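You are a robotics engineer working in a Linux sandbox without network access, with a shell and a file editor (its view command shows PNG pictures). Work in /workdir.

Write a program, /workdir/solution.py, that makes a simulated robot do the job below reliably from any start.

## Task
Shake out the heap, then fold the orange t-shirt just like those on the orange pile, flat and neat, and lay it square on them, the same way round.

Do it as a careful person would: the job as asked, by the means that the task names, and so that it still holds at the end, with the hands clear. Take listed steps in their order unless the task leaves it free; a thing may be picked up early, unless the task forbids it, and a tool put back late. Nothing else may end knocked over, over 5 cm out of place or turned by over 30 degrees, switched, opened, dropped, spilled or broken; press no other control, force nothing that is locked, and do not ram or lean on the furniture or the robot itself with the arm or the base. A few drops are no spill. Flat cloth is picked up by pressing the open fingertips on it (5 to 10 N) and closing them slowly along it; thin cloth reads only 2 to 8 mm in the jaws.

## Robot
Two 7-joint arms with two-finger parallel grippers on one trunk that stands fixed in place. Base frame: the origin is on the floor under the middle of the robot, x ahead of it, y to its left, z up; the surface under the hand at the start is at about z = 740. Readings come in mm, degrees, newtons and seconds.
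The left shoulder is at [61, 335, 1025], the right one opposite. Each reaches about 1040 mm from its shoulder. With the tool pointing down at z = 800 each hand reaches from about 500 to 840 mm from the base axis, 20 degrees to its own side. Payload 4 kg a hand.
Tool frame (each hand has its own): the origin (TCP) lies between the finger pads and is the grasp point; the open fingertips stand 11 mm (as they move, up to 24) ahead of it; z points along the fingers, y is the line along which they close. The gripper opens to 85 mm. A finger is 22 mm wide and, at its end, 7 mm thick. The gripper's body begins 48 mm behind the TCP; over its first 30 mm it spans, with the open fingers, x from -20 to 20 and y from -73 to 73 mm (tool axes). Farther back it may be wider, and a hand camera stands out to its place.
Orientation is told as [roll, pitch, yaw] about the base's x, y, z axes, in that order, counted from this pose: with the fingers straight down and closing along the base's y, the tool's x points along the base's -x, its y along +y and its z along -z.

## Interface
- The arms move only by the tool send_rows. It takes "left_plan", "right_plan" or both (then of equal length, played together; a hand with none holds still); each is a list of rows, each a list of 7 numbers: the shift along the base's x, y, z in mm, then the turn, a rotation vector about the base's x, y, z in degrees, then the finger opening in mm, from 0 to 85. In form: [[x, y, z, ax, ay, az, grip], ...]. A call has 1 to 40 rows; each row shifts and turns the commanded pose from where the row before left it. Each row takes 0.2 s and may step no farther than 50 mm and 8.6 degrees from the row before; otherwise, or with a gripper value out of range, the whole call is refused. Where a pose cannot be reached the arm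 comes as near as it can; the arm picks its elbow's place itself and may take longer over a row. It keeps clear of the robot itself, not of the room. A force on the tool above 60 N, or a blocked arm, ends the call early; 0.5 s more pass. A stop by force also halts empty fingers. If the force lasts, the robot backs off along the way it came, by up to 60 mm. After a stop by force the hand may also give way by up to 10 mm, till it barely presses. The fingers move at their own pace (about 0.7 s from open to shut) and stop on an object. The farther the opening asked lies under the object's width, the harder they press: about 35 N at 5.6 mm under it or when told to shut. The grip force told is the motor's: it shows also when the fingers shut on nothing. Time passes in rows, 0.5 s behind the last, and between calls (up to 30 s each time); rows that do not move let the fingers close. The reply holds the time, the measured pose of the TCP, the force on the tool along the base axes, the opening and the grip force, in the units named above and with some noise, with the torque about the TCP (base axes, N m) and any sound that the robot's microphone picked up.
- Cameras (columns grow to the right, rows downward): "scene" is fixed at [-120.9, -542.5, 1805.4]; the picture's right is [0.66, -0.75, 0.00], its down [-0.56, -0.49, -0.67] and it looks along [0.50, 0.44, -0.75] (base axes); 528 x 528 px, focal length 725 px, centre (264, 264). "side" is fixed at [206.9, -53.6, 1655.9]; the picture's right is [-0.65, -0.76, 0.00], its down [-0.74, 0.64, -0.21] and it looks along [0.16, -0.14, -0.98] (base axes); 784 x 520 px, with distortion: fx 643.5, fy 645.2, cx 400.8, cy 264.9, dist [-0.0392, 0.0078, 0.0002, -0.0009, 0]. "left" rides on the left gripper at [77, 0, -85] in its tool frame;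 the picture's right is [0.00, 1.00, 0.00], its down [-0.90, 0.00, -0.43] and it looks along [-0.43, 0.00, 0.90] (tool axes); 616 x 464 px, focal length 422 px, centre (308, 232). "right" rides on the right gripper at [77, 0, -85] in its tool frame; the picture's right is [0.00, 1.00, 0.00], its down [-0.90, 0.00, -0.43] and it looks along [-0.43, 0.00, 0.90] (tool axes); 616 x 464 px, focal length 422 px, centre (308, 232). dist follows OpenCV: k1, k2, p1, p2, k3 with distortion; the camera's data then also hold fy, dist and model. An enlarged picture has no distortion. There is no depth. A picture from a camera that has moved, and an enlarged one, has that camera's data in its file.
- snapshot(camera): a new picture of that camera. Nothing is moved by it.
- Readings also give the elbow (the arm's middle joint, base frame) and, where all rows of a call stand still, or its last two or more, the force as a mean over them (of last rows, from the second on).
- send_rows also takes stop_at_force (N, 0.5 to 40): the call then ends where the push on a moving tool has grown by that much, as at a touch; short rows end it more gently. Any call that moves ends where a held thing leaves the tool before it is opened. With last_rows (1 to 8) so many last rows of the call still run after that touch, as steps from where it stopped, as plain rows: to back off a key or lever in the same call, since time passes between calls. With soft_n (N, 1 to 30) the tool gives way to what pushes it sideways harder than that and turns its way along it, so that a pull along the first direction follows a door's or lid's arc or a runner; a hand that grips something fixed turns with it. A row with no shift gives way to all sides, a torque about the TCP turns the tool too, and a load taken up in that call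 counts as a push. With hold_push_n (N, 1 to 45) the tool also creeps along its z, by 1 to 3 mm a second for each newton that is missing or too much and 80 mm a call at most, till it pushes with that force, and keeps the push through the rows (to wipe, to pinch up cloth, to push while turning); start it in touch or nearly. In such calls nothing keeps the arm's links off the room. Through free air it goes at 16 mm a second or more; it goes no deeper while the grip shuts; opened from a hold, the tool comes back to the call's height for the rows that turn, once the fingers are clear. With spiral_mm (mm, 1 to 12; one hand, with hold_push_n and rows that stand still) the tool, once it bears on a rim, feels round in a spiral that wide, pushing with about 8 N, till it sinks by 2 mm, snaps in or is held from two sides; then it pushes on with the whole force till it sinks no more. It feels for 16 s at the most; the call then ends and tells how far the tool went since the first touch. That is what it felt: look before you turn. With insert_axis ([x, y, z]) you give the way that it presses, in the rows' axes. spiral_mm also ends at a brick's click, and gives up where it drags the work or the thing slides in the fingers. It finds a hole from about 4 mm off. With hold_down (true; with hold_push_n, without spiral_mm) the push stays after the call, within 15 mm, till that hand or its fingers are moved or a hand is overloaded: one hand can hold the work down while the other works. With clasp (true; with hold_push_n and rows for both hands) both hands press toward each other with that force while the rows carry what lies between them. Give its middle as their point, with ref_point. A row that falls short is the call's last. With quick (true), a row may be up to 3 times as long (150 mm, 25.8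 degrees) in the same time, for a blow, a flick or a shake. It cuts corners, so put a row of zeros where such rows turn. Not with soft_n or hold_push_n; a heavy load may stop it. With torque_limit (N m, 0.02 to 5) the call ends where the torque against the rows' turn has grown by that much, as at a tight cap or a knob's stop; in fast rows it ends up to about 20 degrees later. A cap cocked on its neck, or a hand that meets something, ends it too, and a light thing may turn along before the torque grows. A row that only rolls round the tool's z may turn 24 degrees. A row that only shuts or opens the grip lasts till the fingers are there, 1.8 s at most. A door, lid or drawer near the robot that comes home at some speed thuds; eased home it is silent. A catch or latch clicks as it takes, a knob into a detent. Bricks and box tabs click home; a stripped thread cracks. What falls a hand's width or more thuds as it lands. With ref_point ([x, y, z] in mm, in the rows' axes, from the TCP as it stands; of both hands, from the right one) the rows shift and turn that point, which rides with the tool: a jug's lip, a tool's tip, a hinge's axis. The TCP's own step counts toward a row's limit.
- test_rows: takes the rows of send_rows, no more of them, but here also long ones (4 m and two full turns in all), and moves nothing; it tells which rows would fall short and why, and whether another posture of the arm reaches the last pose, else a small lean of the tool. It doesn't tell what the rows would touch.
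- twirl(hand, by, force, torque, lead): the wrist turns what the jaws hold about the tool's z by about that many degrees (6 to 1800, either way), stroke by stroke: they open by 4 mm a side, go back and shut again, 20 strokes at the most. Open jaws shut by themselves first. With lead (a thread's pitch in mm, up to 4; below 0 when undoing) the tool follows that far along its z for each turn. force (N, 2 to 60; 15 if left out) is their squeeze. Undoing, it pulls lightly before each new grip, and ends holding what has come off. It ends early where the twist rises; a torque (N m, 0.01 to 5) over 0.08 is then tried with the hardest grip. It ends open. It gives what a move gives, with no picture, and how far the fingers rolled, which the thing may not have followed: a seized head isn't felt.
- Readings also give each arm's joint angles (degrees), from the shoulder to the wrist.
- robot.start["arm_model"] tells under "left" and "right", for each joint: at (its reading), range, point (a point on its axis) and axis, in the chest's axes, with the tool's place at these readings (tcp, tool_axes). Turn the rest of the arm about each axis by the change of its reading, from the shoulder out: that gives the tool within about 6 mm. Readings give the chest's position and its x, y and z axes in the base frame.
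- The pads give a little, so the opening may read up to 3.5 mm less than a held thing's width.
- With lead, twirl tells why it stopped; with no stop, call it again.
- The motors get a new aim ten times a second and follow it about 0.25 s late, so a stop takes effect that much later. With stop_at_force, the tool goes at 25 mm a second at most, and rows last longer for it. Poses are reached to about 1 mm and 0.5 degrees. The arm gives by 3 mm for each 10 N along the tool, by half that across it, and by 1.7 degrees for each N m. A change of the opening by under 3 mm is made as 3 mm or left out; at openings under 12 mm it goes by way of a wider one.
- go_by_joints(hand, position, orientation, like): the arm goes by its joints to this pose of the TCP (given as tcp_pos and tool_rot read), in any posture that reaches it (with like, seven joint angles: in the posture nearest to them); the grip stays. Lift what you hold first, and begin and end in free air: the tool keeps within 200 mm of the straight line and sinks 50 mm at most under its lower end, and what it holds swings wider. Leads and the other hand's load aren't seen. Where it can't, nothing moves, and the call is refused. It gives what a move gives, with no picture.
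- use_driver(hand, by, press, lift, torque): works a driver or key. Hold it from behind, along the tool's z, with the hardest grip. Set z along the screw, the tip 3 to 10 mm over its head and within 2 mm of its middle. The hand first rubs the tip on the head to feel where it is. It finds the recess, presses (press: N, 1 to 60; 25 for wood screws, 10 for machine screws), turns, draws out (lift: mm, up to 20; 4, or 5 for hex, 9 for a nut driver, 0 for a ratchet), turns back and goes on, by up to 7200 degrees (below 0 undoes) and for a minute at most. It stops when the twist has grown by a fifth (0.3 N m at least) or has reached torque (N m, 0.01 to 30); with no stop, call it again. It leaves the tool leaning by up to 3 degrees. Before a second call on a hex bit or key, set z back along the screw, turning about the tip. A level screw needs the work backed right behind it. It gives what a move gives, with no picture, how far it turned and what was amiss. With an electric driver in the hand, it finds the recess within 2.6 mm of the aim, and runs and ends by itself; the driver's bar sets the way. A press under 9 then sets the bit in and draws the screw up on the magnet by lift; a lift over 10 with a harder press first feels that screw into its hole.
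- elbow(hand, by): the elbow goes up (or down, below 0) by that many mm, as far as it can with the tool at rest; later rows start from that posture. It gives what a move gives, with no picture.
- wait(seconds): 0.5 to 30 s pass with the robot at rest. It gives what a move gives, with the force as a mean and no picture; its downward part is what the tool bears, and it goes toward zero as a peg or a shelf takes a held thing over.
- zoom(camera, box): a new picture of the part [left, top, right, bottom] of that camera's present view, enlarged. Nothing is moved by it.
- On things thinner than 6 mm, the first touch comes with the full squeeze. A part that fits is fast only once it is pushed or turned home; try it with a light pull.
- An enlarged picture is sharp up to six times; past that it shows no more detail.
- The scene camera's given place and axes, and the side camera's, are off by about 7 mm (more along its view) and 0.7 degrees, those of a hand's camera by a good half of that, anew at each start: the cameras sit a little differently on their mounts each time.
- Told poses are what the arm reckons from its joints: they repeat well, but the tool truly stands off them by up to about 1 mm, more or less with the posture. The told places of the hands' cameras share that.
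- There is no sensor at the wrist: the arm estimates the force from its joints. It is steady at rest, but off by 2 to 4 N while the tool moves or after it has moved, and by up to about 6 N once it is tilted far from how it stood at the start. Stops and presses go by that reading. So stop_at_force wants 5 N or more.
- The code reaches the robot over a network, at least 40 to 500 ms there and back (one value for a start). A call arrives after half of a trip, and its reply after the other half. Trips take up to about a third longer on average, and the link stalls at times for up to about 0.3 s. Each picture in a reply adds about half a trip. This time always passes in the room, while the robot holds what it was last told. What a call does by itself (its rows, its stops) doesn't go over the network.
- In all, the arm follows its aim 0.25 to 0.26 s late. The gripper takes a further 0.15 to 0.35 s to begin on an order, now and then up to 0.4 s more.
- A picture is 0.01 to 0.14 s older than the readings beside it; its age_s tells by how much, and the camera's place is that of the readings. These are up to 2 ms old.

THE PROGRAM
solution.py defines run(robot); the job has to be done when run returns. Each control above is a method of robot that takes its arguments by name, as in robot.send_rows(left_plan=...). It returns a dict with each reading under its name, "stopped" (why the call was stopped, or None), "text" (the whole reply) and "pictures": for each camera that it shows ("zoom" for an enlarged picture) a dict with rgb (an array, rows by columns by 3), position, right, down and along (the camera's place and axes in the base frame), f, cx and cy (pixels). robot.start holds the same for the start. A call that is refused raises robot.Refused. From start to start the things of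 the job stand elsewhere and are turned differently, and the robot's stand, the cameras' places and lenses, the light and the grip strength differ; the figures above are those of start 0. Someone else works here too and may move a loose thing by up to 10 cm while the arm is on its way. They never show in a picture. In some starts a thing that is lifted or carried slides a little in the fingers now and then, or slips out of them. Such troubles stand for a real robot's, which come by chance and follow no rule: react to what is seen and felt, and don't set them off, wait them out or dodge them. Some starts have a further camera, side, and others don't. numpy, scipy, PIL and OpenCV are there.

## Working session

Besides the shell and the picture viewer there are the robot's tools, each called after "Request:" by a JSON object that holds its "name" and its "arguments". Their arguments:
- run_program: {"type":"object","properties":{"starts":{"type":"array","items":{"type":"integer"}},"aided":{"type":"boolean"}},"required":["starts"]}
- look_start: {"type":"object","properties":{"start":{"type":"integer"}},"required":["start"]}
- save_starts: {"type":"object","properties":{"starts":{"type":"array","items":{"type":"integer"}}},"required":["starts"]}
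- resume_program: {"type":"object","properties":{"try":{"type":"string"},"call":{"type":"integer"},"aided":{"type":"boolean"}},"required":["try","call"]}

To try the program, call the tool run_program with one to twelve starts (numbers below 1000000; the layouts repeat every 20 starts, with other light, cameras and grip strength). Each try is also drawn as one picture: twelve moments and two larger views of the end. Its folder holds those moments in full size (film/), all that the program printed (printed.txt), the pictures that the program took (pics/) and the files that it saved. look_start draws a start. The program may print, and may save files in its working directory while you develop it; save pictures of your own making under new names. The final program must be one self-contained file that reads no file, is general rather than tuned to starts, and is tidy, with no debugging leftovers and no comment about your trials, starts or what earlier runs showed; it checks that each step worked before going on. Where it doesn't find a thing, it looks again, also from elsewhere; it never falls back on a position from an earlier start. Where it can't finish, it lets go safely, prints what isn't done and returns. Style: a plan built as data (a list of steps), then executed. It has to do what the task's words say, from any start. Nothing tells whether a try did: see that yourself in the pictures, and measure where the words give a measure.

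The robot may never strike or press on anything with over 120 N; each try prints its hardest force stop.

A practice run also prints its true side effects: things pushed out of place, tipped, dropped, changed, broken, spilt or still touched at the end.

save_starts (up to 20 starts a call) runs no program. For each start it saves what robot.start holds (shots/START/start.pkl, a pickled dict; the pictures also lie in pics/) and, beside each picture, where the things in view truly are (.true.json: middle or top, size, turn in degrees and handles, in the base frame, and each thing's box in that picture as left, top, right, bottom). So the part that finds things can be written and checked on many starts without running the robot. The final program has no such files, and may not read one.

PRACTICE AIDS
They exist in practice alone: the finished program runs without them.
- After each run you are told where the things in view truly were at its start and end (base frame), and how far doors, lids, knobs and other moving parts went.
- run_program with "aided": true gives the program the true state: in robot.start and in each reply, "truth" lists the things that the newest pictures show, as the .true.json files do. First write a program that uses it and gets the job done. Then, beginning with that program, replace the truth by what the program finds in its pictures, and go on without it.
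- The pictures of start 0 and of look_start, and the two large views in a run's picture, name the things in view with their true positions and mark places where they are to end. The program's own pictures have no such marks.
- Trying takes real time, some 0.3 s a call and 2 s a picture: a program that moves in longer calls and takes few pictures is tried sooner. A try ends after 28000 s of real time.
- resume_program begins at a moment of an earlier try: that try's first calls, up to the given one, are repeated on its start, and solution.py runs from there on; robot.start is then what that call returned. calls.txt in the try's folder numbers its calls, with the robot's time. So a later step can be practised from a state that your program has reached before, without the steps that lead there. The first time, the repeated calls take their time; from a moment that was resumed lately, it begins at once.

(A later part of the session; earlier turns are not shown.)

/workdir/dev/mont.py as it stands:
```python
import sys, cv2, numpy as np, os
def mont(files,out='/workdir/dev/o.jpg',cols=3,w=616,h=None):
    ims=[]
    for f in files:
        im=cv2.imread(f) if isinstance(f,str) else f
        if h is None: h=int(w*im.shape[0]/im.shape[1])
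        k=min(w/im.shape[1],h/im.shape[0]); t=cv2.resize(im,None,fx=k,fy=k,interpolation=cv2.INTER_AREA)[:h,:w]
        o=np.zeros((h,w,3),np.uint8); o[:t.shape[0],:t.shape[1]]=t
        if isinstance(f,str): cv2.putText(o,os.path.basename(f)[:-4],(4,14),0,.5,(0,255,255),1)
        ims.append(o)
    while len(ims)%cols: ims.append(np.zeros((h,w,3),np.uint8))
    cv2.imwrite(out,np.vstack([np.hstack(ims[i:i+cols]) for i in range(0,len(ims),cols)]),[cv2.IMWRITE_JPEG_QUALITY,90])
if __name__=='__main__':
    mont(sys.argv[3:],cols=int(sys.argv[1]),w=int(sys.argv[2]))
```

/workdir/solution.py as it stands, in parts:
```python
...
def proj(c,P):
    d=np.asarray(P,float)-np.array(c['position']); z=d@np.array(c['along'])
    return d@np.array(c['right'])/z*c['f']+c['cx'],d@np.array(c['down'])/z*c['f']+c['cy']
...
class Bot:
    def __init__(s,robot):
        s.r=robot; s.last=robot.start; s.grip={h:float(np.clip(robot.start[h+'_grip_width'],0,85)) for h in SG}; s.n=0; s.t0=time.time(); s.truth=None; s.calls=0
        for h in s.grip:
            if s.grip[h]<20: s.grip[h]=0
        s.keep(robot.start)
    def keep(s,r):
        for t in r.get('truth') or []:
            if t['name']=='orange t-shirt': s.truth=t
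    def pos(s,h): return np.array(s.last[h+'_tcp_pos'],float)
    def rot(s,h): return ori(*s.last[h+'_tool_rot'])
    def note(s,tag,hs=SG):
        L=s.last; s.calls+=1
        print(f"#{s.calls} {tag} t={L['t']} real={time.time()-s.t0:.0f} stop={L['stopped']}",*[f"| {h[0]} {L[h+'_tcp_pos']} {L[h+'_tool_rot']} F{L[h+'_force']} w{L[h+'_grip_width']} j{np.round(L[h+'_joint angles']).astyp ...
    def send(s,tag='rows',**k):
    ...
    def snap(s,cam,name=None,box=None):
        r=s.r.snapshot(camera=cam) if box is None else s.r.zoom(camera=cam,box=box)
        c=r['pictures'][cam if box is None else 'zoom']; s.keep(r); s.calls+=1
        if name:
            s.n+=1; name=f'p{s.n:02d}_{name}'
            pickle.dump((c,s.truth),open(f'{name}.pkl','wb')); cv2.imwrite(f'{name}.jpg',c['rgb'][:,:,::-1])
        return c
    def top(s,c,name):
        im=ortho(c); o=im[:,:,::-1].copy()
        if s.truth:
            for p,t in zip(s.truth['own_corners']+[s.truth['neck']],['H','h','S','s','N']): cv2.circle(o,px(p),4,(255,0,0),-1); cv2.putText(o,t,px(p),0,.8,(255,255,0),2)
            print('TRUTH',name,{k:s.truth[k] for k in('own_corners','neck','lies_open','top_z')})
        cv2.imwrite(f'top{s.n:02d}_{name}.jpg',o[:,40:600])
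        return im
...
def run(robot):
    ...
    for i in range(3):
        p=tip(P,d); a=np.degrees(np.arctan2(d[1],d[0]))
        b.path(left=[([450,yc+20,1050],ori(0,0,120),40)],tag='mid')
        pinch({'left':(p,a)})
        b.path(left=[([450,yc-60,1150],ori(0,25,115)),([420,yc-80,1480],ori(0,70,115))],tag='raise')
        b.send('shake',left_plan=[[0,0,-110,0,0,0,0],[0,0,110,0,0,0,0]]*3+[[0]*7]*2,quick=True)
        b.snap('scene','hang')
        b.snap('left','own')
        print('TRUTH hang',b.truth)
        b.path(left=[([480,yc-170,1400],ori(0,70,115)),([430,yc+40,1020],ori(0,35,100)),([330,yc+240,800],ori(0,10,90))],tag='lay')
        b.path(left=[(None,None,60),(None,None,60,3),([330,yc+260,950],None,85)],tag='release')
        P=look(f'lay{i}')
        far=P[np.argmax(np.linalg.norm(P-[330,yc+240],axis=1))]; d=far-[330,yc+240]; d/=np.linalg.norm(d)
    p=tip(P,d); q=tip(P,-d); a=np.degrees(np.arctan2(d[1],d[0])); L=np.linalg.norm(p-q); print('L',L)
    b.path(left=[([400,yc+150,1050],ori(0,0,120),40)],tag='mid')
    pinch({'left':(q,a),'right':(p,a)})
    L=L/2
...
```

View /workdir/dev/o.jpg

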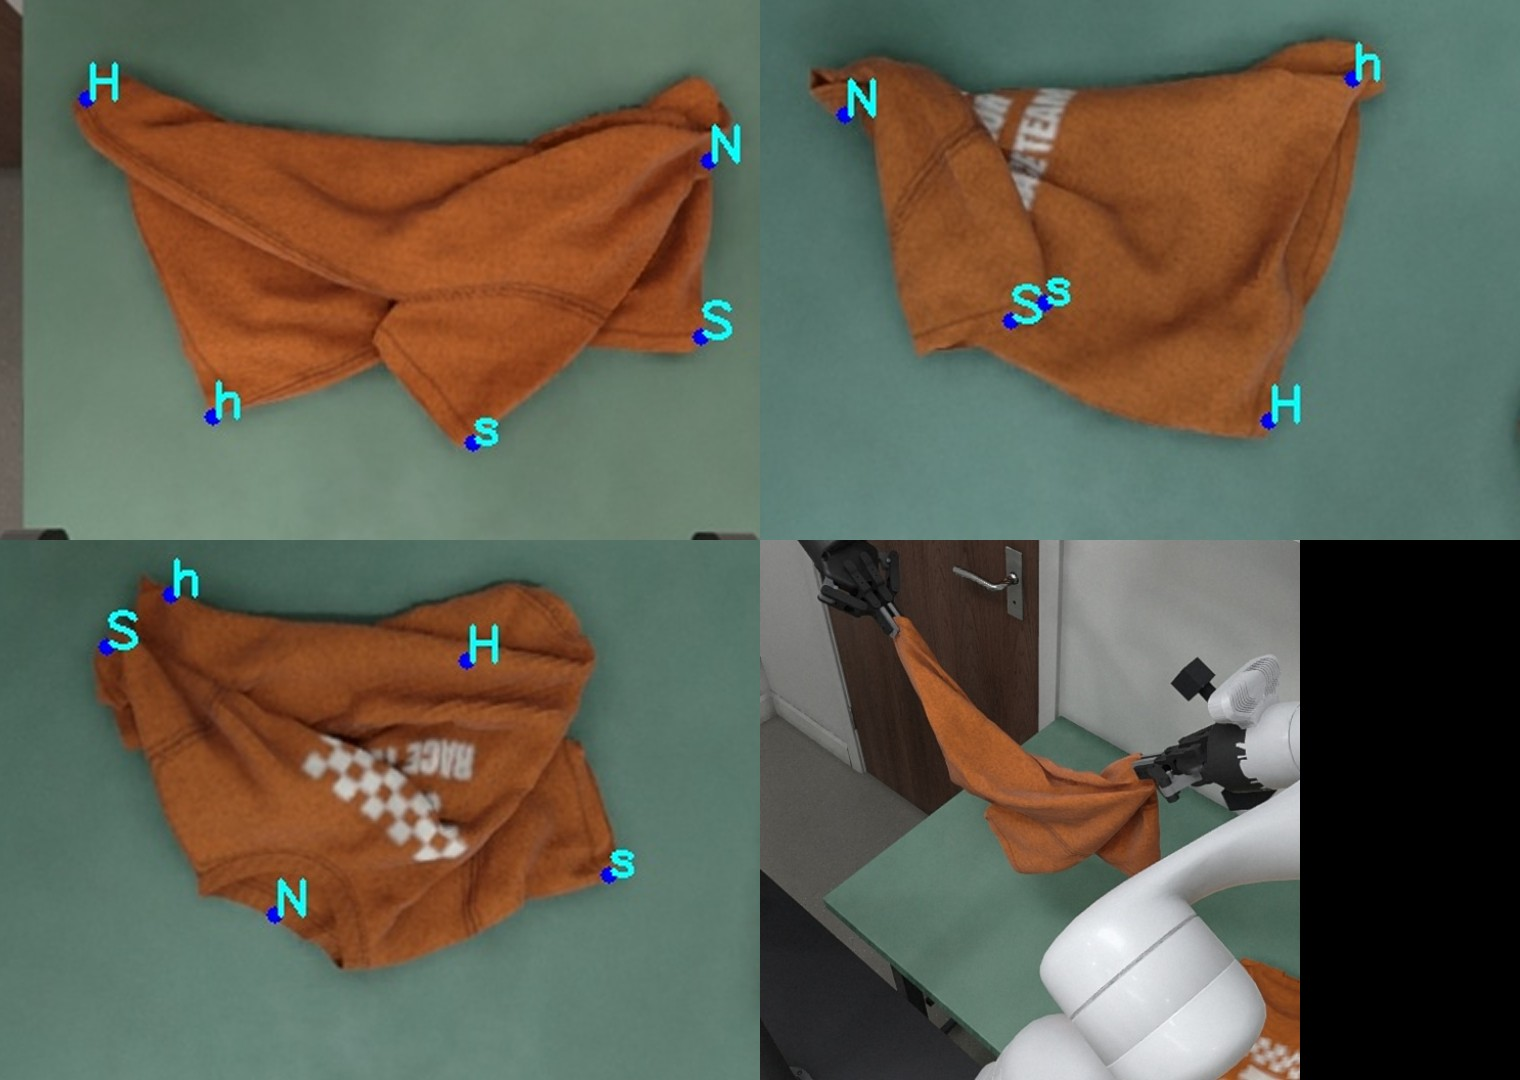

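```bash
cd /workdir; cat > dev/base2.py <<'E'
import time, pickle
import numpy as np, cv2
from scipy.spatial.transform import Rotation as Rot
np.set_printoptions(precision=1,suppress=True)
DOWN=np.diag([-1.,1.,-1.])
SG=dict(left=1,right=-1)
LOG=None
def log(*a):
    global LOG
    if LOG is None: LOG=open('log.txt','a')
    print(*a,file=LOG,flush=True)
def ori(roll=0,pitch=0,yaw=0): return Rot.from_euler('xyz',[roll,pitch,yaw],degrees=True).as_matrix()@DOWN
def rpy(R): return [float(a) for a in Rot.from_matrix(R@DOWN).as_euler('xyz',degrees=True)]
def unit(v): v=np.asarray(v,float); return v/max(np.linalg.norm(v),1e-9)
def ang(v): return np.degrees(np.arctan2(v[1],v[0]))
def proj(c,P):
    d=np.asarray(P,float)-np.array(c['position']); z=d@np.array(c['along'])
    return d@np.array(c['right'])/z*c['f']+c['cx'],d@np.array(c['down'])/z*c['f']+c['cy']
X0,Y0,RES=860,380,1.0
GX,GY=np.meshgrid(X0-RES*np.arange(700),Y0-RES*np.arange(900),indexing='ij')
def ortho(c,z=746):
    u,v=proj(c,np.dstack([GX,GY,GX*0+z]))
    return cv2.remap(c['rgb'],u.astype('f4'),v.astype('f4'),cv2.INTER_LINEAR)
def px(p): return (int(round((Y0-p[1])/RES)),int(round((X0-p[0])/RES)))
def orange(im):
    f=cv2.GaussianBlur(im,(0,0),1).astype(float)+3
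    return (f[...,0]>1.5*f[...,1])&(f[...,0]>2.1*f[...,2])
class Bot:
    def __init__(s,robot):
        s.r=robot; s.last=robot.start; s.grip={h:float(np.clip(robot.start[h+'_grip_width'],0,85)) for h in SG}; s.n=0; s.t0=time.time(); s.truth=None; s.calls=0; s.pile=None
        for h in s.grip:
            if s.grip[h]<20: s.grip[h]=0
        s.keep(robot.start); s.yc=0
    def keep(s,r):
        for t in r.get('truth') or []:
            if t['name']=='orange t-shirt': s.truth=t
            if t['name']=='folded orange t-shirt' and t['centre'][2]>765: s.pile=t
    def pos(s,h): return np.array(s.last[h+'_tcp_pos'],float)
    def rot(s,h): return ori(*s.last[h+'_tool_rot'])
    def yaw(s,h):
        y=ang(s.rot(h)[:,1])-90
        return (y+30)%360-30 if h=='left' else (y-30)%360-330
    def note(s,tag,hs=SG):
        L=s.last; s.calls+=1
        log(f"#{s.calls} {tag} t={L['t']} real={time.time()-s.t0:.0f} {(L['stopped'] or '')[:70]}",*[f"| {h[0]} {L[h+'_tcp_pos']} {np.round(L[h+'_tool_rot']).astype(int)} F{L[h+'_force']} w{L[h+'_grip_width']} j{np.round(L[h+'_joint angles']).astype(int)}" for h in hs],[l for l in L['text'].split('\n') if 'reach' in l or 'sound' in l or 'heard' in l] or '')
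    def send(s,tag='rows',**k):
        s.last=s.r.send_rows(**k); s.note(tag,[h for h in SG if h+'_plan' in k]); return s.last
    def wait(s,t): s.last=s.r.wait(seconds=t); s.note('wait')
    def joints(s,h,p,R,like=None):
        k={} if like is None else dict(like=[float(a) for a in like])
        s.last=s.r.go_by_joints(hand=h,position=[float(a) for a in p],orientation=rpy(R),**k); s.note('joints',[h])
    def path(s,left=None,right=None,step=45,turn=8,tag='path',**k):
        tg={h:t for h,t in(('left',left),('right',right)) if t is not None}
        cur={h:(s.pos(h),s.rot(h)) for h in tg}; rows={h:[] for h in tg}
        for i in range(len(next(iter(tg.values())))):
            D={}; n=1; G={}
            for h in tg:
                t=tuple(tg[h][i])+(None,)*4
                p=cur[h][0] if t[0] is None else np.array(t[0],float); R=cur[h][1] if t[1] is None else t[1]
                G[h]=(s.grip[h],s.grip[h] if t[2] is None else t[2]); s.grip[h]=G[h][1]
                D[h]=np.r_[p-cur[h][0],Rot.from_matrix(R@cur[h][1].T).as_rotvec(degrees=True)]; cur[h]=(p,R)
                n=int(max(n,t[3] or 1,np.ceil(np.linalg.norm(D[h][:3])/step),np.ceil(np.linalg.norm(D[h][3:])/turn)))
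            for h in tg: rows[h]+=[[*map(float,D[h]/n),float(G[h][0]+(G[h][1]-G[h][0])*(j+1)/n)] for j in range(n)]
        N=len(next(iter(rows.values())))
        for a in range(0,N,40):
            s.send(tag,**{h+'_plan':r[a:a+40] for h,r in rows.items()},**k)
        return s.last
    def snap(s,cam,name=None,box=None):
        r=s.r.snapshot(camera=cam) if box is None else s.r.zoom(camera=cam,box=box)
        c=r['pictures'][cam if box is None else 'zoom']; s.keep(r); s.calls+=1
        if name:
            s.n+=1; cv2.imwrite(f'p{s.n:02d}_{name}.jpg',c['rgb'][:,:,::-1])
        return c
    # ---- higher level
    def home(s,hs=('left','right')):
        s.path(**{h:[([400,s.yc*.5+SG[h]*400,1000],ori(0,0,SG[h]*110),85)] for h in hs},tag='home')
        for h in hs:
            like=np.array([-SG[h]*5,15,0,110,0,55,55])
            if np.abs(np.array(s.last[h+'_joint angles'])-like).max()>40:
                try: s.joints(h,s.pos(h),s.rot(h),like)
                except s.r.Refused as e: log('refused',e)
    def look(s,name,tiles=True):
        yc=s.yc
        s.path(left=[([450,yc+100,1150],ori(0,20,165),85),([455,yc,1270],ori(0,25,180),85)],tag='look')
        a=s.snap('left')
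        zs=[s.snap('left',box=bx) for bx in([100,20,320,186],[296,20,516,186],[100,170,320,336],[296,170,516,336],[100,298,320,464],[296,298,516,464])] if tiles else []
        s.path(left=[(None,None,0)],tag='shut')
        b=s.snap('left')
        s.n+=1
        pickle.dump(dict(a=a,b=b,z=zs,truth=s.truth,yc=yc,pile=s.pile),open(f'look{s.n:02d}_{name}.pkl','wb'))
        A,B=ortho(a),ortho(b)
        ch=lambda I:cv2.blur(I.max(2).astype('f4')-I.min(2),(9,9))
        im=np.where((ch(B)>ch(A)+6)[...,None],B,A)
        o=im[:,:,::-1].copy()
        if s.truth:
            for p,t in zip(s.truth['own_corners']+[s.truth['neck']],['H','h','S','s','N']): cv2.circle(o,px(p),4,(255,0,0),-1); cv2.putText(o,t,px(p),0,1.2,(255,255,0),2)
            log('TRUTH',name,f'call={s.calls}',{k:s.truth[k] for k in('own_corners','neck','lies_open','top_z','corners')})
            cv2.putText(o,str(s.truth['lies_open']),(px((0,yc+280))[0],80),0,1.2,(255,255,255),2)
        c0=px((0,yc+340))[0]
        cv2.imwrite(f'top{s.n:02d}_{name}.jpg',o[:,c0:c0+700])
        s.path(left=[([420,yc+200,1080],ori(0,10,130),85)],tag='unlook')
        s.home(('left',))
        m=orange(im)&(GY>yc-310)&(GY<yc+300)&(GX>200)&(GX<845)
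        n,lab,st,_=cv2.connectedComponentsWithStats(m.astype('u1')); m=lab==1+np.argmax(st[1:,4])
        cs=cv2.findContours(m.astype('u1'),cv2.RETR_EXTERNAL,cv2.CHAIN_APPROX_NONE)[0][0][:,0]
        s.im=im; s.mask=cv2.fillPoly(np.zeros(m.shape,'u1'),[cs],1)>0
        return np.c_[X0-cs[:,1]*RES,Y0-cs[:,0]*RES]
    def yawfor(s,h,a,mid=110):
        y=a-90
        return y+180*round((SG[h]*mid-y)/180)
    def pinch(s,tg,w=40,push=7):
        """tg: hand -> (xy, yaw)"""
        s.path(**{h:[([*(p+[0,SG[h]*30]),900],ori(0,0,(y+s.yaw(h))/2),w),([*p,830],ori(0,0,y),w),([*p,785],None,w)] for h,(p,y) in tg.items()},tag='above')
        s.path(**{h:[([*p,755],None,w)] for h,(p,y) in tg.items()},step=5,stop_at_force=6,tag='touch')
        rows=[[0,0,0,0,0,0,w]]+[[.3*(-1)**i,0,0,0,0,0,w*(1-(i+1)/6)] for i in range(6)]+[[0]*7]
        s.send('pinch',**{h+'_plan':rows for h in tg},hold_push_n=push)
        for h in tg: s.grip[h]=0
    def shake(s,hs,n=2):
        sh=[[0,0,-90,0,0,0,0],[0,0,90,0,0,0,0]]*n+[[60,0,0,0,0,0,0],[-120,0,0,0,0,0,0],[120,0,0,0,0,0,0],[-60,0,0,0,0,0,0]]+[[0]*7]*2
        s.send('shake',**{h+'_plan':sh for h in hs},quick=True)
    def inside(s,p,r=30):
        q=np.c_[GX[s.mask],GY[s.mask]]; q=q[np.linalg.norm(q-p[:2],axis=1)<r]
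        return q.mean(0) if len(q) else np.array(p[:2])
    def one(s,p,d):
        yc=s.yc
        s.pinch({'left':(p,s.yawfor('left',ang(d)))})
        s.path(left=[(s.pos('left')+[0,0,80],None),([450,yc-20,1100],ori(0,15,115)),([440,yc-60,1300],ori(0,35,115))],tag='raise')
        s.shake(['left'])
        s.path(left=[([470,yc-190,1220],ori(0,30,115)),([470,yc,950],ori(0,15,100)),([470,yc+220,790],ori(0,10,90))],tag='lay')
        s.path(left=[(None,None,60),([470,yc+240,900],None,85)],tag='release')
        s.home(('left',))
    def two(s,p,q,L=None,x1=700,x0=300):
        yc=s.yc
        if p[1]<q[1]: p,q=q,p
        a=ang(p-q)-90
        s.pinch({'left':(p,90+a),'right':(q,-90+a)})
        D=np.linalg.norm(p-q)
        def at(x,z,l,t): return {h:([x,yc+SG[h]*l/2,z],ori(0,t,SG[h]*90)) for h in SG}
        def go(*w,**k): return s.path(**{h:[x[h] for x in w] for h in SG},**k)
        go({h:(s.pos(h)+[0,0,80],None) for h in SG},at(440,1050,D*.95,10),at(430,1230,D*.95,20),tag='raise2')
        s.shake(SG,1)
        go(at(430,1230,max(D+20,L or 520),20),step=10,stop_at_force=6,tag='stretch')
        D=np.linalg.norm(s.pos('left')-s.pos('right'))-10
        go(at(430,1230,D,20),tag='relax')
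        s.shake(SG,2)
        s.snap('scene','hang2'); log('TRUTH hang',D,s.truth)
        go(at(x0+30,1200,D,20),at(x0+60,1080,D,15),at(x0+220,880,D,10),at(x1,785,D,5),tag='lay2')
        s.path(**{h:[(None,None,50),(s.pos(h)+[-10,0,60],None,60),(s.pos(h)+[-60,0,150],None,85)] for h in SG},tag='release')
        s.home()
E
cat > dev/e3.py <<'E'
def run(robot):
    b=Bot(robot)
    c0=np.array(b.truth['centre']); b.yc=yc=round((c0[1]+28)/50)*50
    b.home()
    C=b.look('heap')
    cen=C.mean(0); p=C[np.argmax(np.linalg.norm(C-cen,axis=1))]
    b.one(b.inside(p),p-cen)
    done=[]
    for i in range(6):
        C=b.look(f's{i}')
        K=np.array(b.truth['own_corners'])[:,:2]
        ex=[np.linalg.norm(C-k,axis=1).min()<18 and np.sort(np.linalg.norm(K-k,axis=1))[1]>45 for k in K]
        print(i,b.truth['lies_open'],end=' ')
        if b.truth['lies_open']>.93 or i==5: break
        if ex[0] and ex[1] and np.linalg.norm(K[0]-K[1])>140 and done[-1:]!=['hem']: p,q=K[0],K[1]; t='hem'
        elif ex[2] and ex[3] and np.linalg.norm(K[2]-K[3])>140 and done[-1:]!=['sl']: p,q=K[2],K[3]; t='sl'
        else:
            Hh=cv2.convexHull(C.astype('f4'))[:,0]; D=np.linalg.norm(Hh[:,None]-Hh,axis=2)
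            if done[-1:]==['far']:
                D=D*(np.minimum(Hh[:,None,0],Hh[None,:,0])<620)*(np.maximum(Hh[:,None,0],Hh[None,:,0])<660)+D*.01
            i,j=np.unravel_index(D.argmax(),D.shape); p,q=Hh[i],Hh[j]; t='far'
        done.append(t); print(t,end='; '); log('ACTION',t,p,q)
        b.two(b.inside(p),b.inside(q))
E
cat dev/base2.py dev/e3.py > solution.py; python3 -c "import solution"
```

```text
(no output)
```

Request:
{"name": "run_program", "arguments": {"starts": [0,1,2,3,4,7,8,9,11,14,17,18], "aided": true}}

```text
start 0: the program ran to its end; ended at 358 s after 158 calls; force stops 0; side effects: none; picture: runs/004_start0/film.png
truly, at the start (base frame, mm): orange t-shirt middle [418.0, -88.0, 775.0], its own corners (two of the hem, then the upper outer ends) [[499.0, -92.0, 742.0], [423.0, -111.0, 741.0], [401.0, 10.0, 741.0], [479.0, -161.0, 743.0]], the middle of its top edge [327.0, -35.0, 741.0], 17% lying open; folded orange t-shirt middle [473.0, -492.0, 771.0], turned -75.0 degrees; folded orange t-shirt middle [483.0, -479.0, 750.0], turned -77.0 degrees
truly, at the end (base frame, mm): orange t-shirt middle [531.0, 172.0, 757.0], its own corners (two of the hem, then the upper outer ends) [[505.0, 236.0, 742.0], [459.0, 192.0, 742.0], [315.0, 230.0, 745.0], [761.0, 202.0, 745.0]], the middle of its top edge [561.0, 253.0, 717.0], 34% lying open; folded orange t-shirt middle [473.0, -492.0, 771.0], turned -75.0 degrees; folded orange t-shirt middle [483.0, -479.0, 750.0], turned -77.0 degrees
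truly, parts that move: door lever turns from 0 (shut) to 40 (open) degrees: -0 at the start, -0 to -0 on the way, -0 at the end
0 0.31 hem; 1 0.32 far; 2 0.47 sl; 3 0.32 far; 4 0.33 sl; 5 0.34

start 1: the program ran to its end; ended at 323 s after 156 calls; force stops 0; side effects: none; picture: runs/004_start1/film.png
truly, at the start (base frame, mm): orange t-shirt middle [417.0, -16.0, 777.0], its own corners (two of the hem, then the upper outer ends) [[405.0, 52.0, 742.0], [435.0, 8.0, 742.0], [427.0, -127.0, 741.0], [354.0, -2.0, 745.0]], the middle of its top edge [410.0, -50.0, 797.0], 16% lying open; folded orange t-shirt middle [404.0, -440.0, 771.0], turned -77.0 degrees; folded orange t-shirt middle [415.0, -427.0, 750.0], turned -80.0 degrees
truly, at the end (base frame, mm): orange t-shirt middle [601.0, -4.0, 745.0], its own corners (two of the hem, then the upper outer ends) [[377.0, -182.0, 744.0], [369.0, 159.0, 742.0], [709.0, 248.0, 751.0], [704.0, -262.0, 751.0]], the middle of its top edge [620.0, 4.0, 746.0], 73% lying open; folded orange t-shirt middle [404.0, -440.0, 771.0], turned -77.0 degrees; folded orange t-shirt middle [415.0, -427.0, 750.0], turned -80.0 degrees
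0 0.28 sl; 1 0.55 far; 2 0.65 sl; 3 0.76 hem; 4 0.73 sl; 5 0.73

start 2: the program ran to its end; ended at 345 s after 157 calls; force stops 0; side effects: none; picture: runs/004_start2/film.png
truly, at the start (base frame, mm): orange t-shirt middle [436.0, -118.0, 775.0], its own corners (two of the hem, then the upper outer ends) [[355.0, -113.0, 742.0], [431.0, -95.0, 741.0], [453.0, -216.0, 741.0], [375.0, -45.0, 743.0]], the middle of its top edge [527.0, -171.0, 741.0], 17% lying open; folded orange t-shirt middle [376.0, -553.0, 771.0], turned -82.0 degrees; folded orange t-shirt middle [388.0, -542.0, 750.0], turned -85.0 degrees
truly, at the end (base frame, mm): orange t-shirt middle [506.0, -90.0, 748.0], its own corners (two of the hem, then the upper outer ends) [[695.0, -254.0, 763.0], [709.0, 88.0, 753.0], [350.0, 83.0, 759.0], [358.0, -261.0, 775.0]], the middle of its top edge [441.0, -101.0, 742.0], 70% lying open; folded orange t-shirt middle [376.0, -553.0, 771.0], turned -82.0 degrees; folded orange t-shirt middle [388.0, -542.0, 750.0], turned -85.0 degrees
truly, parts that move: door lever turns from 0 (shut) to 40 (open) degrees: -0 at the start, -0 to -0 on the way, -0 at the end
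0 0.18 far; 1 0.31 hem; 2 0.41 far; 3 0.59 sl; 4 0.74 hem; 5 0.7

start 3: the program ran to its end; ended at 374 s after 157 calls; force stops 0; side effects: none; picture: runs/004_start3/film.png
truly, at the start (base frame, mm): orange t-shirt middle [417.0, -116.0, 777.0], its own corners (two of the hem, then the upper outer ends) [[405.0, -48.0, 742.0], [435.0, -92.0, 742.0], [427.0, -227.0, 741.0], [354.0, -102.0, 745.0]], the middle of its top edge [410.0, -150.0, 797.0], 16% lying open; folded orange t-shirt middle [425.0, -543.0, 771.0], turned -69.0 degrees; folded orange t-shirt middle [433.0, -531.0, 750.0], turned -72.0 degrees
truly, at the end (base frame, mm): orange t-shirt middle [500.0, -250.0, 765.0], its own corners (two of the hem, then the upper outer ends) [[710.0, -284.0, 754.0], [430.0, -291.0, 813.0], [518.0, -139.0, 744.0], [452.0, -321.0, 749.0]], the middle of its top edge [520.0, -312.0, 742.0], 21% lying open; folded orange t-shirt middle [425.0, -543.0, 771.0], turned -69.0 degrees; folded orange t-shirt middle [433.0, -531.0, 750.0], turned -72.0 degrees
0 0.2 far; 1 0.48 sl; 2 0.3 far; 3 0.63 hem; 4 0.21 far; 5 0.21

start 4: the program ran to its end; ended at 298 s after 156 calls; force stops 0; side effects: none; picture: runs/004_start4/film.png
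truly, at the start (base frame, mm): orange t-shirt middle [436.0, -18.0, 775.0], its own corners (two of the hem, then the upper outer ends) [[355.0, -13.0, 742.0], [431.0, 5.0, 741.0], [453.0, -116.0, 741.0], [375.0, 55.0, 743.0]], the middle of its top edge [527.0, -71.0, 741.0], 17% lying open; folded orange t-shirt middle [513.0, -468.0, 771.0], turned -85.0 degrees; folded orange t-shirt middle [525.0, -460.0, 750.0], turned -87.0 degrees
truly, at the end (base frame, mm): orange t-shirt middle [505.0, 253.0, 760.0], its own corners (two of the hem, then the upper outer ends) [[446.0, 247.0, 748.0], [558.0, 285.0, 741.0], [412.0, 274.0, 741.0], [740.0, 242.0, 754.0]], the middle of its top edge [522.0, 272.0, 766.0], 25% lying open; folded orange t-shirt middle [513.0, -468.0, 771.0], turned -85.0 degrees; folded orange t-shirt middle [525.0, -460.0, 750.0], turned -87.0 degrees
0 0.34 sl; 1 0.74 hem; 2 0.72 sl; 3 0.73 hem; 4 0.73 sl; 5 0.25

start 7: the program ran to its end; ended at 303 s after 156 calls; force stops 1, the hardest at 60 N; side effects: none; picture: runs/004_start7/film.png
truly, at the start (base frame, mm): orange t-shirt middle [437.0, -40.0, 777.0], its own corners (two of the hem, then the upper outer ends) [[449.0, -108.0, 742.0], [419.0, -63.0, 742.0], [427.0, 71.0, 741.0], [500.0, -54.0, 745.0]], the middle of its top edge [444.0, -6.0, 797.0], 17% lying open; folded orange t-shirt middle [518.0, -438.0, 771.0], turned -102.0 degrees; folded orange t-shirt middle [528.0, -441.0, 750.0], turned -105.0 degrees
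truly, at the end (base frame, mm): orange t-shirt middle [619.0, -25.0, 747.0], its own corners (two of the hem, then the upper outer ends) [[417.0, -203.0, 742.0], [392.0, 137.0, 751.0], [697.0, 239.0, 751.0], [710.0, -276.0, 755.0]], the middle of its top edge [659.0, -29.0, 746.0], 72% lying open; folded orange t-shirt middle [518.0, -438.0, 771.0], turned -102.0 degrees; folded orange t-shirt middle [528.0, -441.0, 750.0], turned -105.0 degrees
truly, parts that move: door lever turns from 0 (shut) to 40 (open) degrees: -0 at the start, -0 to -0 on the way, -0 at the end
0 0.24 far; 1 0.29 far; 2 0.34 far; 3 0.56 far; 4 0.75 sl; 5 0.72

start 8: the program ran to its end; ended at 349 s after 157 calls; force stops 0; side effects: none; picture: runs/004_start8/film.png
truly, at the start (base frame, mm): orange t-shirt middle [417.0, -16.0, 777.0], its own corners (two of the hem, then the upper outer ends) [[405.0, 52.0, 742.0], [435.0, 8.0, 742.0], [427.0, -127.0, 741.0], [354.0, -2.0, 745.0]], the middle of its top edge [410.0, -50.0, 797.0], 16% lying open; folded orange t-shirt middle [466.0, -461.0, 771.0], turned -88.0 degrees; folded orange t-shirt middle [475.0, -456.0, 750.0], turned -91.0 degrees
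truly, at the end (base frame, mm): orange t-shirt middle [620.0, -45.0, 748.0], its own corners (two of the hem, then the upper outer ends) [[468.0, 54.0, 742.0], [709.0, 259.0, 747.0], [448.0, 26.0, 749.0], [612.0, -201.0, 760.0]], the middle of its top edge [578.0, -219.0, 742.0], 54% lying open; folded orange t-shirt middle [466.0, -461.0, 771.0], turned -88.0 degrees; folded orange t-shirt middle [475.0, -456.0, 750.0], turned -91.0 degrees
truly, parts that move: door lever turns from 0 (shut) to 40 (open) degrees: -0 at the start, -0 to -0 on the way, -0 at the end
0 0.27 far; 1 0.53 hem; 2 0.27 far; 3 0.27 hem; 4 0.46 far; 5 0.54

start 9: the program ran to its end; ended at 338 s after 155 calls; force stops 0; side effects: none; picture: runs/004_start9/film.png
truly, at the start (base frame, mm): orange t-shirt middle [437.0, -140.0, 777.0], its own corners (two of the hem, then the upper outer ends) [[449.0, -208.0, 742.0], [419.0, -163.0, 742.0], [427.0, -29.0, 741.0], [500.0, -154.0, 745.0]], the middle of its top edge [444.0, -106.0, 797.0], 17% lying open; folded orange t-shirt middle [441.0, -547.0, 771.0], turned -96.0 degrees; folded orange t-shirt middle [450.0, -549.0, 750.0], turned -98.0 degrees
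truly, at the end (base frame, mm): orange t-shirt middle [500.0, -108.0, 747.0], its own corners (two of the hem, then the upper outer ends) [[721.0, 73.0, 766.0], [741.0, -235.0, 757.0], [364.0, -278.0, 767.0], [342.0, 52.0, 765.0]], the middle of its top edge [390.0, -127.0, 742.0], 79% lying open; folded orange t-shirt middle [441.0, -547.0, 771.0], turned -96.0 degrees; folded orange t-shirt middle [450.0, -549.0, 750.0], turned -98.0 degrees
0 0.2 far; 1 0.54 sl; 2 0.74 hem; 3 0.84 sl; 4 0.74 hem; 5 0.79

start 11: the program crashed; ended at 295 s after 156 calls; force stops 0; side effects: club tee on the floor; picture: runs/004_start11/film.png
truly, at the start (base frame, mm): orange t-shirt middle [418.0, -38.0, 775.0], its own corners (two of the hem, then the upper outer ends) [[499.0, -43.0, 742.0], [423.0, -61.0, 741.0], [401.0, 60.0, 741.0], [479.0, -111.0, 743.0]], the middle of its top edge [327.0, 15.0, 741.0], 17% lying open; folded orange t-shirt middle [498.0, -453.0, 771.0], turned -76.0 degrees; folded orange t-shirt middle [508.0, -440.0, 750.0], turned -78.0 degrees
truly, at the end (base frame, mm): orange t-shirt middle [702.0, 355.0, 24.0], its own corners (two of the hem, then the upper outer ends) [[597.0, 311.0, 5.0], [677.0, 212.0, 2.0], [637.0, 363.0, 1.0], [790.0, 535.0, 1.0]], the middle of its top edge [768.0, 309.0, 27.0], 23% lying open; folded orange t-shirt middle [498.0, -453.0, 771.0], turned -76.0 degrees; folded orange t-shirt middle [508.0, -440.0, 750.0], turned -78.0 degrees
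0 0.35 sl; 1 0.78 hem; 2 0.69 sl; 3 0.71 hem; 4 0.67 sl; Traceback (most recent call last):
  File "<frozen runpy>", line 203, in _run_module_as_main
  File "<frozen runpy>", line 88, in _run_code
  File "solution.py", line 159, in run
    C=b.look(f's{i}')
  File "solution.py", line 104, in look
    n,lab,st,_=cv2.connectedComponentsWithStats(m.astype('u1')); m=lab==1+np.argmax(st[1:,4])
                                                                          ~~~~~~~~~^^^^^^^^^^
    return _wrapfunc(a, 'argmax', axis=axis, out=out, **kwds)
    return bound(*args, **kwds)
ValueError: attempt to get argmax of an empty sequence

start 14: the program ran to its end; ended at 399 s after 156 calls; force stops 0; side effects: none; picture: runs/004_start14/film.png
truly, at the start (base frame, mm): orange t-shirt middle [417.0, -116.0, 777.0], its own corners (two of the hem, then the upper outer ends) [[405.0, -48.0, 742.0], [435.0, -92.0, 742.0], [427.0, -227.0, 741.0], [354.0, -102.0, 745.0]], the middle of its top edge [410.0, -150.0, 797.0], 16% lying open; folded orange t-shirt middle [425.0, -556.0, 771.0], turned -90.0 degrees; folded orange t-shirt middle [433.0, -553.0, 750.0], turned -92.0 degrees
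truly, at the end (base frame, mm): orange t-shirt middle [542.0, -105.0, 748.0], its own corners (two of the hem, then the upper outer ends) [[420.0, -328.0, 745.0], [700.0, -321.0, 755.0], [682.0, 38.0, 765.0], [430.0, -61.0, 741.0]], the middle of its top edge [489.0, 92.0, 742.0], 79% lying open; folded orange t-shirt middle [425.0, -556.0, 771.0], turned -90.0 degrees; folded orange t-shirt middle [433.0, -553.0, 750.0], turned -92.0 degrees
truly, parts that move: door lever turns from 0 (shut) to 40 (open) degrees: -0 at the start, -0 to -0 on the way, -0 at the end
0 0.18 far; 1 0.51 hem; 2 0.38 far; 3 0.4 far; 4 0.79 hem; 5 0.79

start 17: the program ran to its end; ended at 293 s after 154 calls; force stops 0; side effects: none; picture: runs/004_start17/film.png
truly, at the start (base frame, mm): orange t-shirt middle [437.0, -40.0, 777.0], its own corners (two of the hem, then the upper outer ends) [[449.0, -108.0, 742.0], [419.0, -63.0, 742.0], [427.0, 71.0, 741.0], [500.0, -54.0, 745.0]], the middle of its top edge [444.0, -6.0, 797.0], 17% lying open; folded orange t-shirt middle [399.0, -465.0, 771.0], turned -91.0 degrees; folded orange t-shirt middle [408.0, -462.0, 750.0], turned -93.0 degrees; door lever middle [872.0, 462.0, 1021.0], turned to -0.0 degrees (shut 0.0, open 40.0)
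truly, at the end (base frame, mm): orange t-shirt middle [607.0, -13.0, 746.0], its own corners (two of the hem, then the upper outer ends) [[391.0, -206.0, 742.0], [364.0, 126.0, 744.0], [714.0, 263.0, 741.0], [721.0, -256.0, 756.0]], the middle of its top edge [746.0, 15.0, 742.0], 77% lying open; folded orange t-shirt middle [399.0, -465.0, 771.0], turned -91.0 degrees; folded orange t-shirt middle [408.0, -462.0, 750.0], turned -93.0 degrees
truly, parts that move: door lever turns from 0 (shut) to 40 (open) degrees: -0 at the start, -0 to -0 on the way, -0 at the end
0 0.25 far; 1 0.66 hem; 2 0.67 far; 3 0.58 far; 4 0.81 sl; 5 0.77

start 18: the program ran to its end; ended at 329 s after 155 calls; force stops 0; side effects: none; picture: runs/004_start18/film.png
truly, at the start (base frame, mm): orange t-shirt middle [418.0, -138.0, 775.0], its own corners (two of the hem, then the upper outer ends) [[499.0, -143.0, 742.0], [423.0, -161.0, 741.0], [401.0, -40.0, 741.0], [479.0, -211.0, 743.0]], the middle of its top edge [327.0, -85.0, 741.0], 17% lying open; folded orange t-shirt middle [367.0, -577.0, 771.0], turned -88.0 degrees; folded orange t-shirt middle [376.0, -572.0, 750.0], turned -91.0 degrees
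truly, at the end (base frame, mm): orange t-shirt middle [508.0, -91.0, 748.0], its own corners (two of the hem, then the upper outer ends) [[699.0, -296.0, 747.0], [725.0, 41.0, 767.0], [374.0, 83.0, 748.0], [339.0, -228.0, 753.0]], the middle of its top edge [469.0, -84.0, 742.0], 67% lying open; folded orange t-shirt middle [367.0, -577.0, 771.0], turned -88.0 degrees; folded orange t-shirt middle [376.0, -572.0, 750.0], turned -91.0 degrees
truly, parts that move: door lever turns from 0 (shut) to 40 (open) degrees: -0 at the start, -0 to -0 on the way, -0 at the end
0 0.19 far; 1 0.57 far; 2 0.51 hem; 3 0.66 sl; 4 0.71 hem; 5 0.67
```

```bash
cd /workdir; python3 dev/mont.py 6 320 runs/004_start{0,1,2,4,9}/top*_s*.jpg; tail -22 runs/004_start11/log.txt | cut -c1-330 | grep -E "^#" | sed -E 's/ j\[[^]]*\]//g' | head -12;  grep -h -B1 -A1 "60 N\|above 60\|force on the tool r" runs/004_start7/log.txt | cut -c1-300
```

```text
#129 shut t=241.5 real=793  | l [454.6, -0.1, 1269.4] [   0   25 -180] F[-0.4, 0.3, 0.5] w0.0 
#131 unlook t=244.0 real=795  | l [420.4, 200.2, 1079.7] [  0  10 130] F[0.6, -0.7, 0.0] w84.8 
#132 home t=246.4 real=796  | l [400.4, 399.7, 1000.8] [  0   0 110] F[2.8, 1.1, 0.5] w84.8 
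#133 above t=249.5 real=800  | l [372.0, 154.3, 785.2] [ 0  0 90] F[-0.1, 0.4, 1.1] w40.0 | r [370.7, -181.8, 786.5] [  0   0 -90] F[-2.0, -0.7, -0.4] w40.4 
#134 touch t=251.3 real=808 stopped in row 6 (left hand): the force on the tool changed by as much | l [371.1, 153.7, 768.9] [-1  0 90] F[-0.2, 1.5, 3.1] w40.0 | r [371.1, -180.7, 769.3] [  0   0 -90] F[-1.6, -1.3, 1.7] w40.4 
#135 pinch t=259.9 real=868  | l [371.8, 153.5, 770.0] [ 0  0 90] F[1.2, 0.3, 6.8] w6.0 | r [372.1, -180.6, 770.6] [  0   0 -90] F[-2.1, -0.4, 7.0] w6.4 
#136 raise2 t=263.0 real=886  | l [428.8, 159.8, 1227.0] [ 0 20 90] F[-0.8, 1.3, -1.0] w3.2 | r [428.6, -159.6, 1226.0] [  0  20 -90] F[-2.2, 0.4, 0.3] w5.6 
#137 shake t=265.9 real=902  | l [428.0, 159.5, 1227.6] [ 0 20 90] F[0.1, 0.7, -0.4] w3.2 | r [429.0, -159.1, 1226.4] [  0  20 -90] F[-3.2, -0.1, -0.1] w5.6 
#138 stretch t=270.7 real=927 stopped in row 11 (right hand): the held thing left the tool; the comm | l [430.6, 260.0, 1229.2] [ 0 20 90] F[0.7, -1.2, 0.2] w3.2 | r [430.1, -261.4, 1229.4] [  0  20 -90] F[-4.2, 1.5, 0.7] w2.8 
#139 relax t=271.5 real=931  | l [430.0, 255.7, 1229.9] [ 0 20 90] F[0.2, 3.2, 0.2] w3.2 | r [430.0, -255.5, 1230.2] [  0  20 -90] F[-3.1, 0.6, 0.4] w0.0 
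#140 shake t=275.1 real=946  | l [429.6, 255.8, 1230.4] [ 0 20 90] F[-0.9, 0.3, -0.4] w3.6 | r [429.9, -255.1, 1230.3] [  0  20 -90] F[-0.4, 0.0, 0.1] w0.0 
#142 lay2 t=279.9 real=970  | l [700.1, 255.1, 785.3] [ 0  5 90] F[0.9, 0.6, -0.8] w3.6 | r [700.3, -256.2, 784.8] [  0   5 -90] F[-2.7, 0.4, 0.4] w0.0 
```

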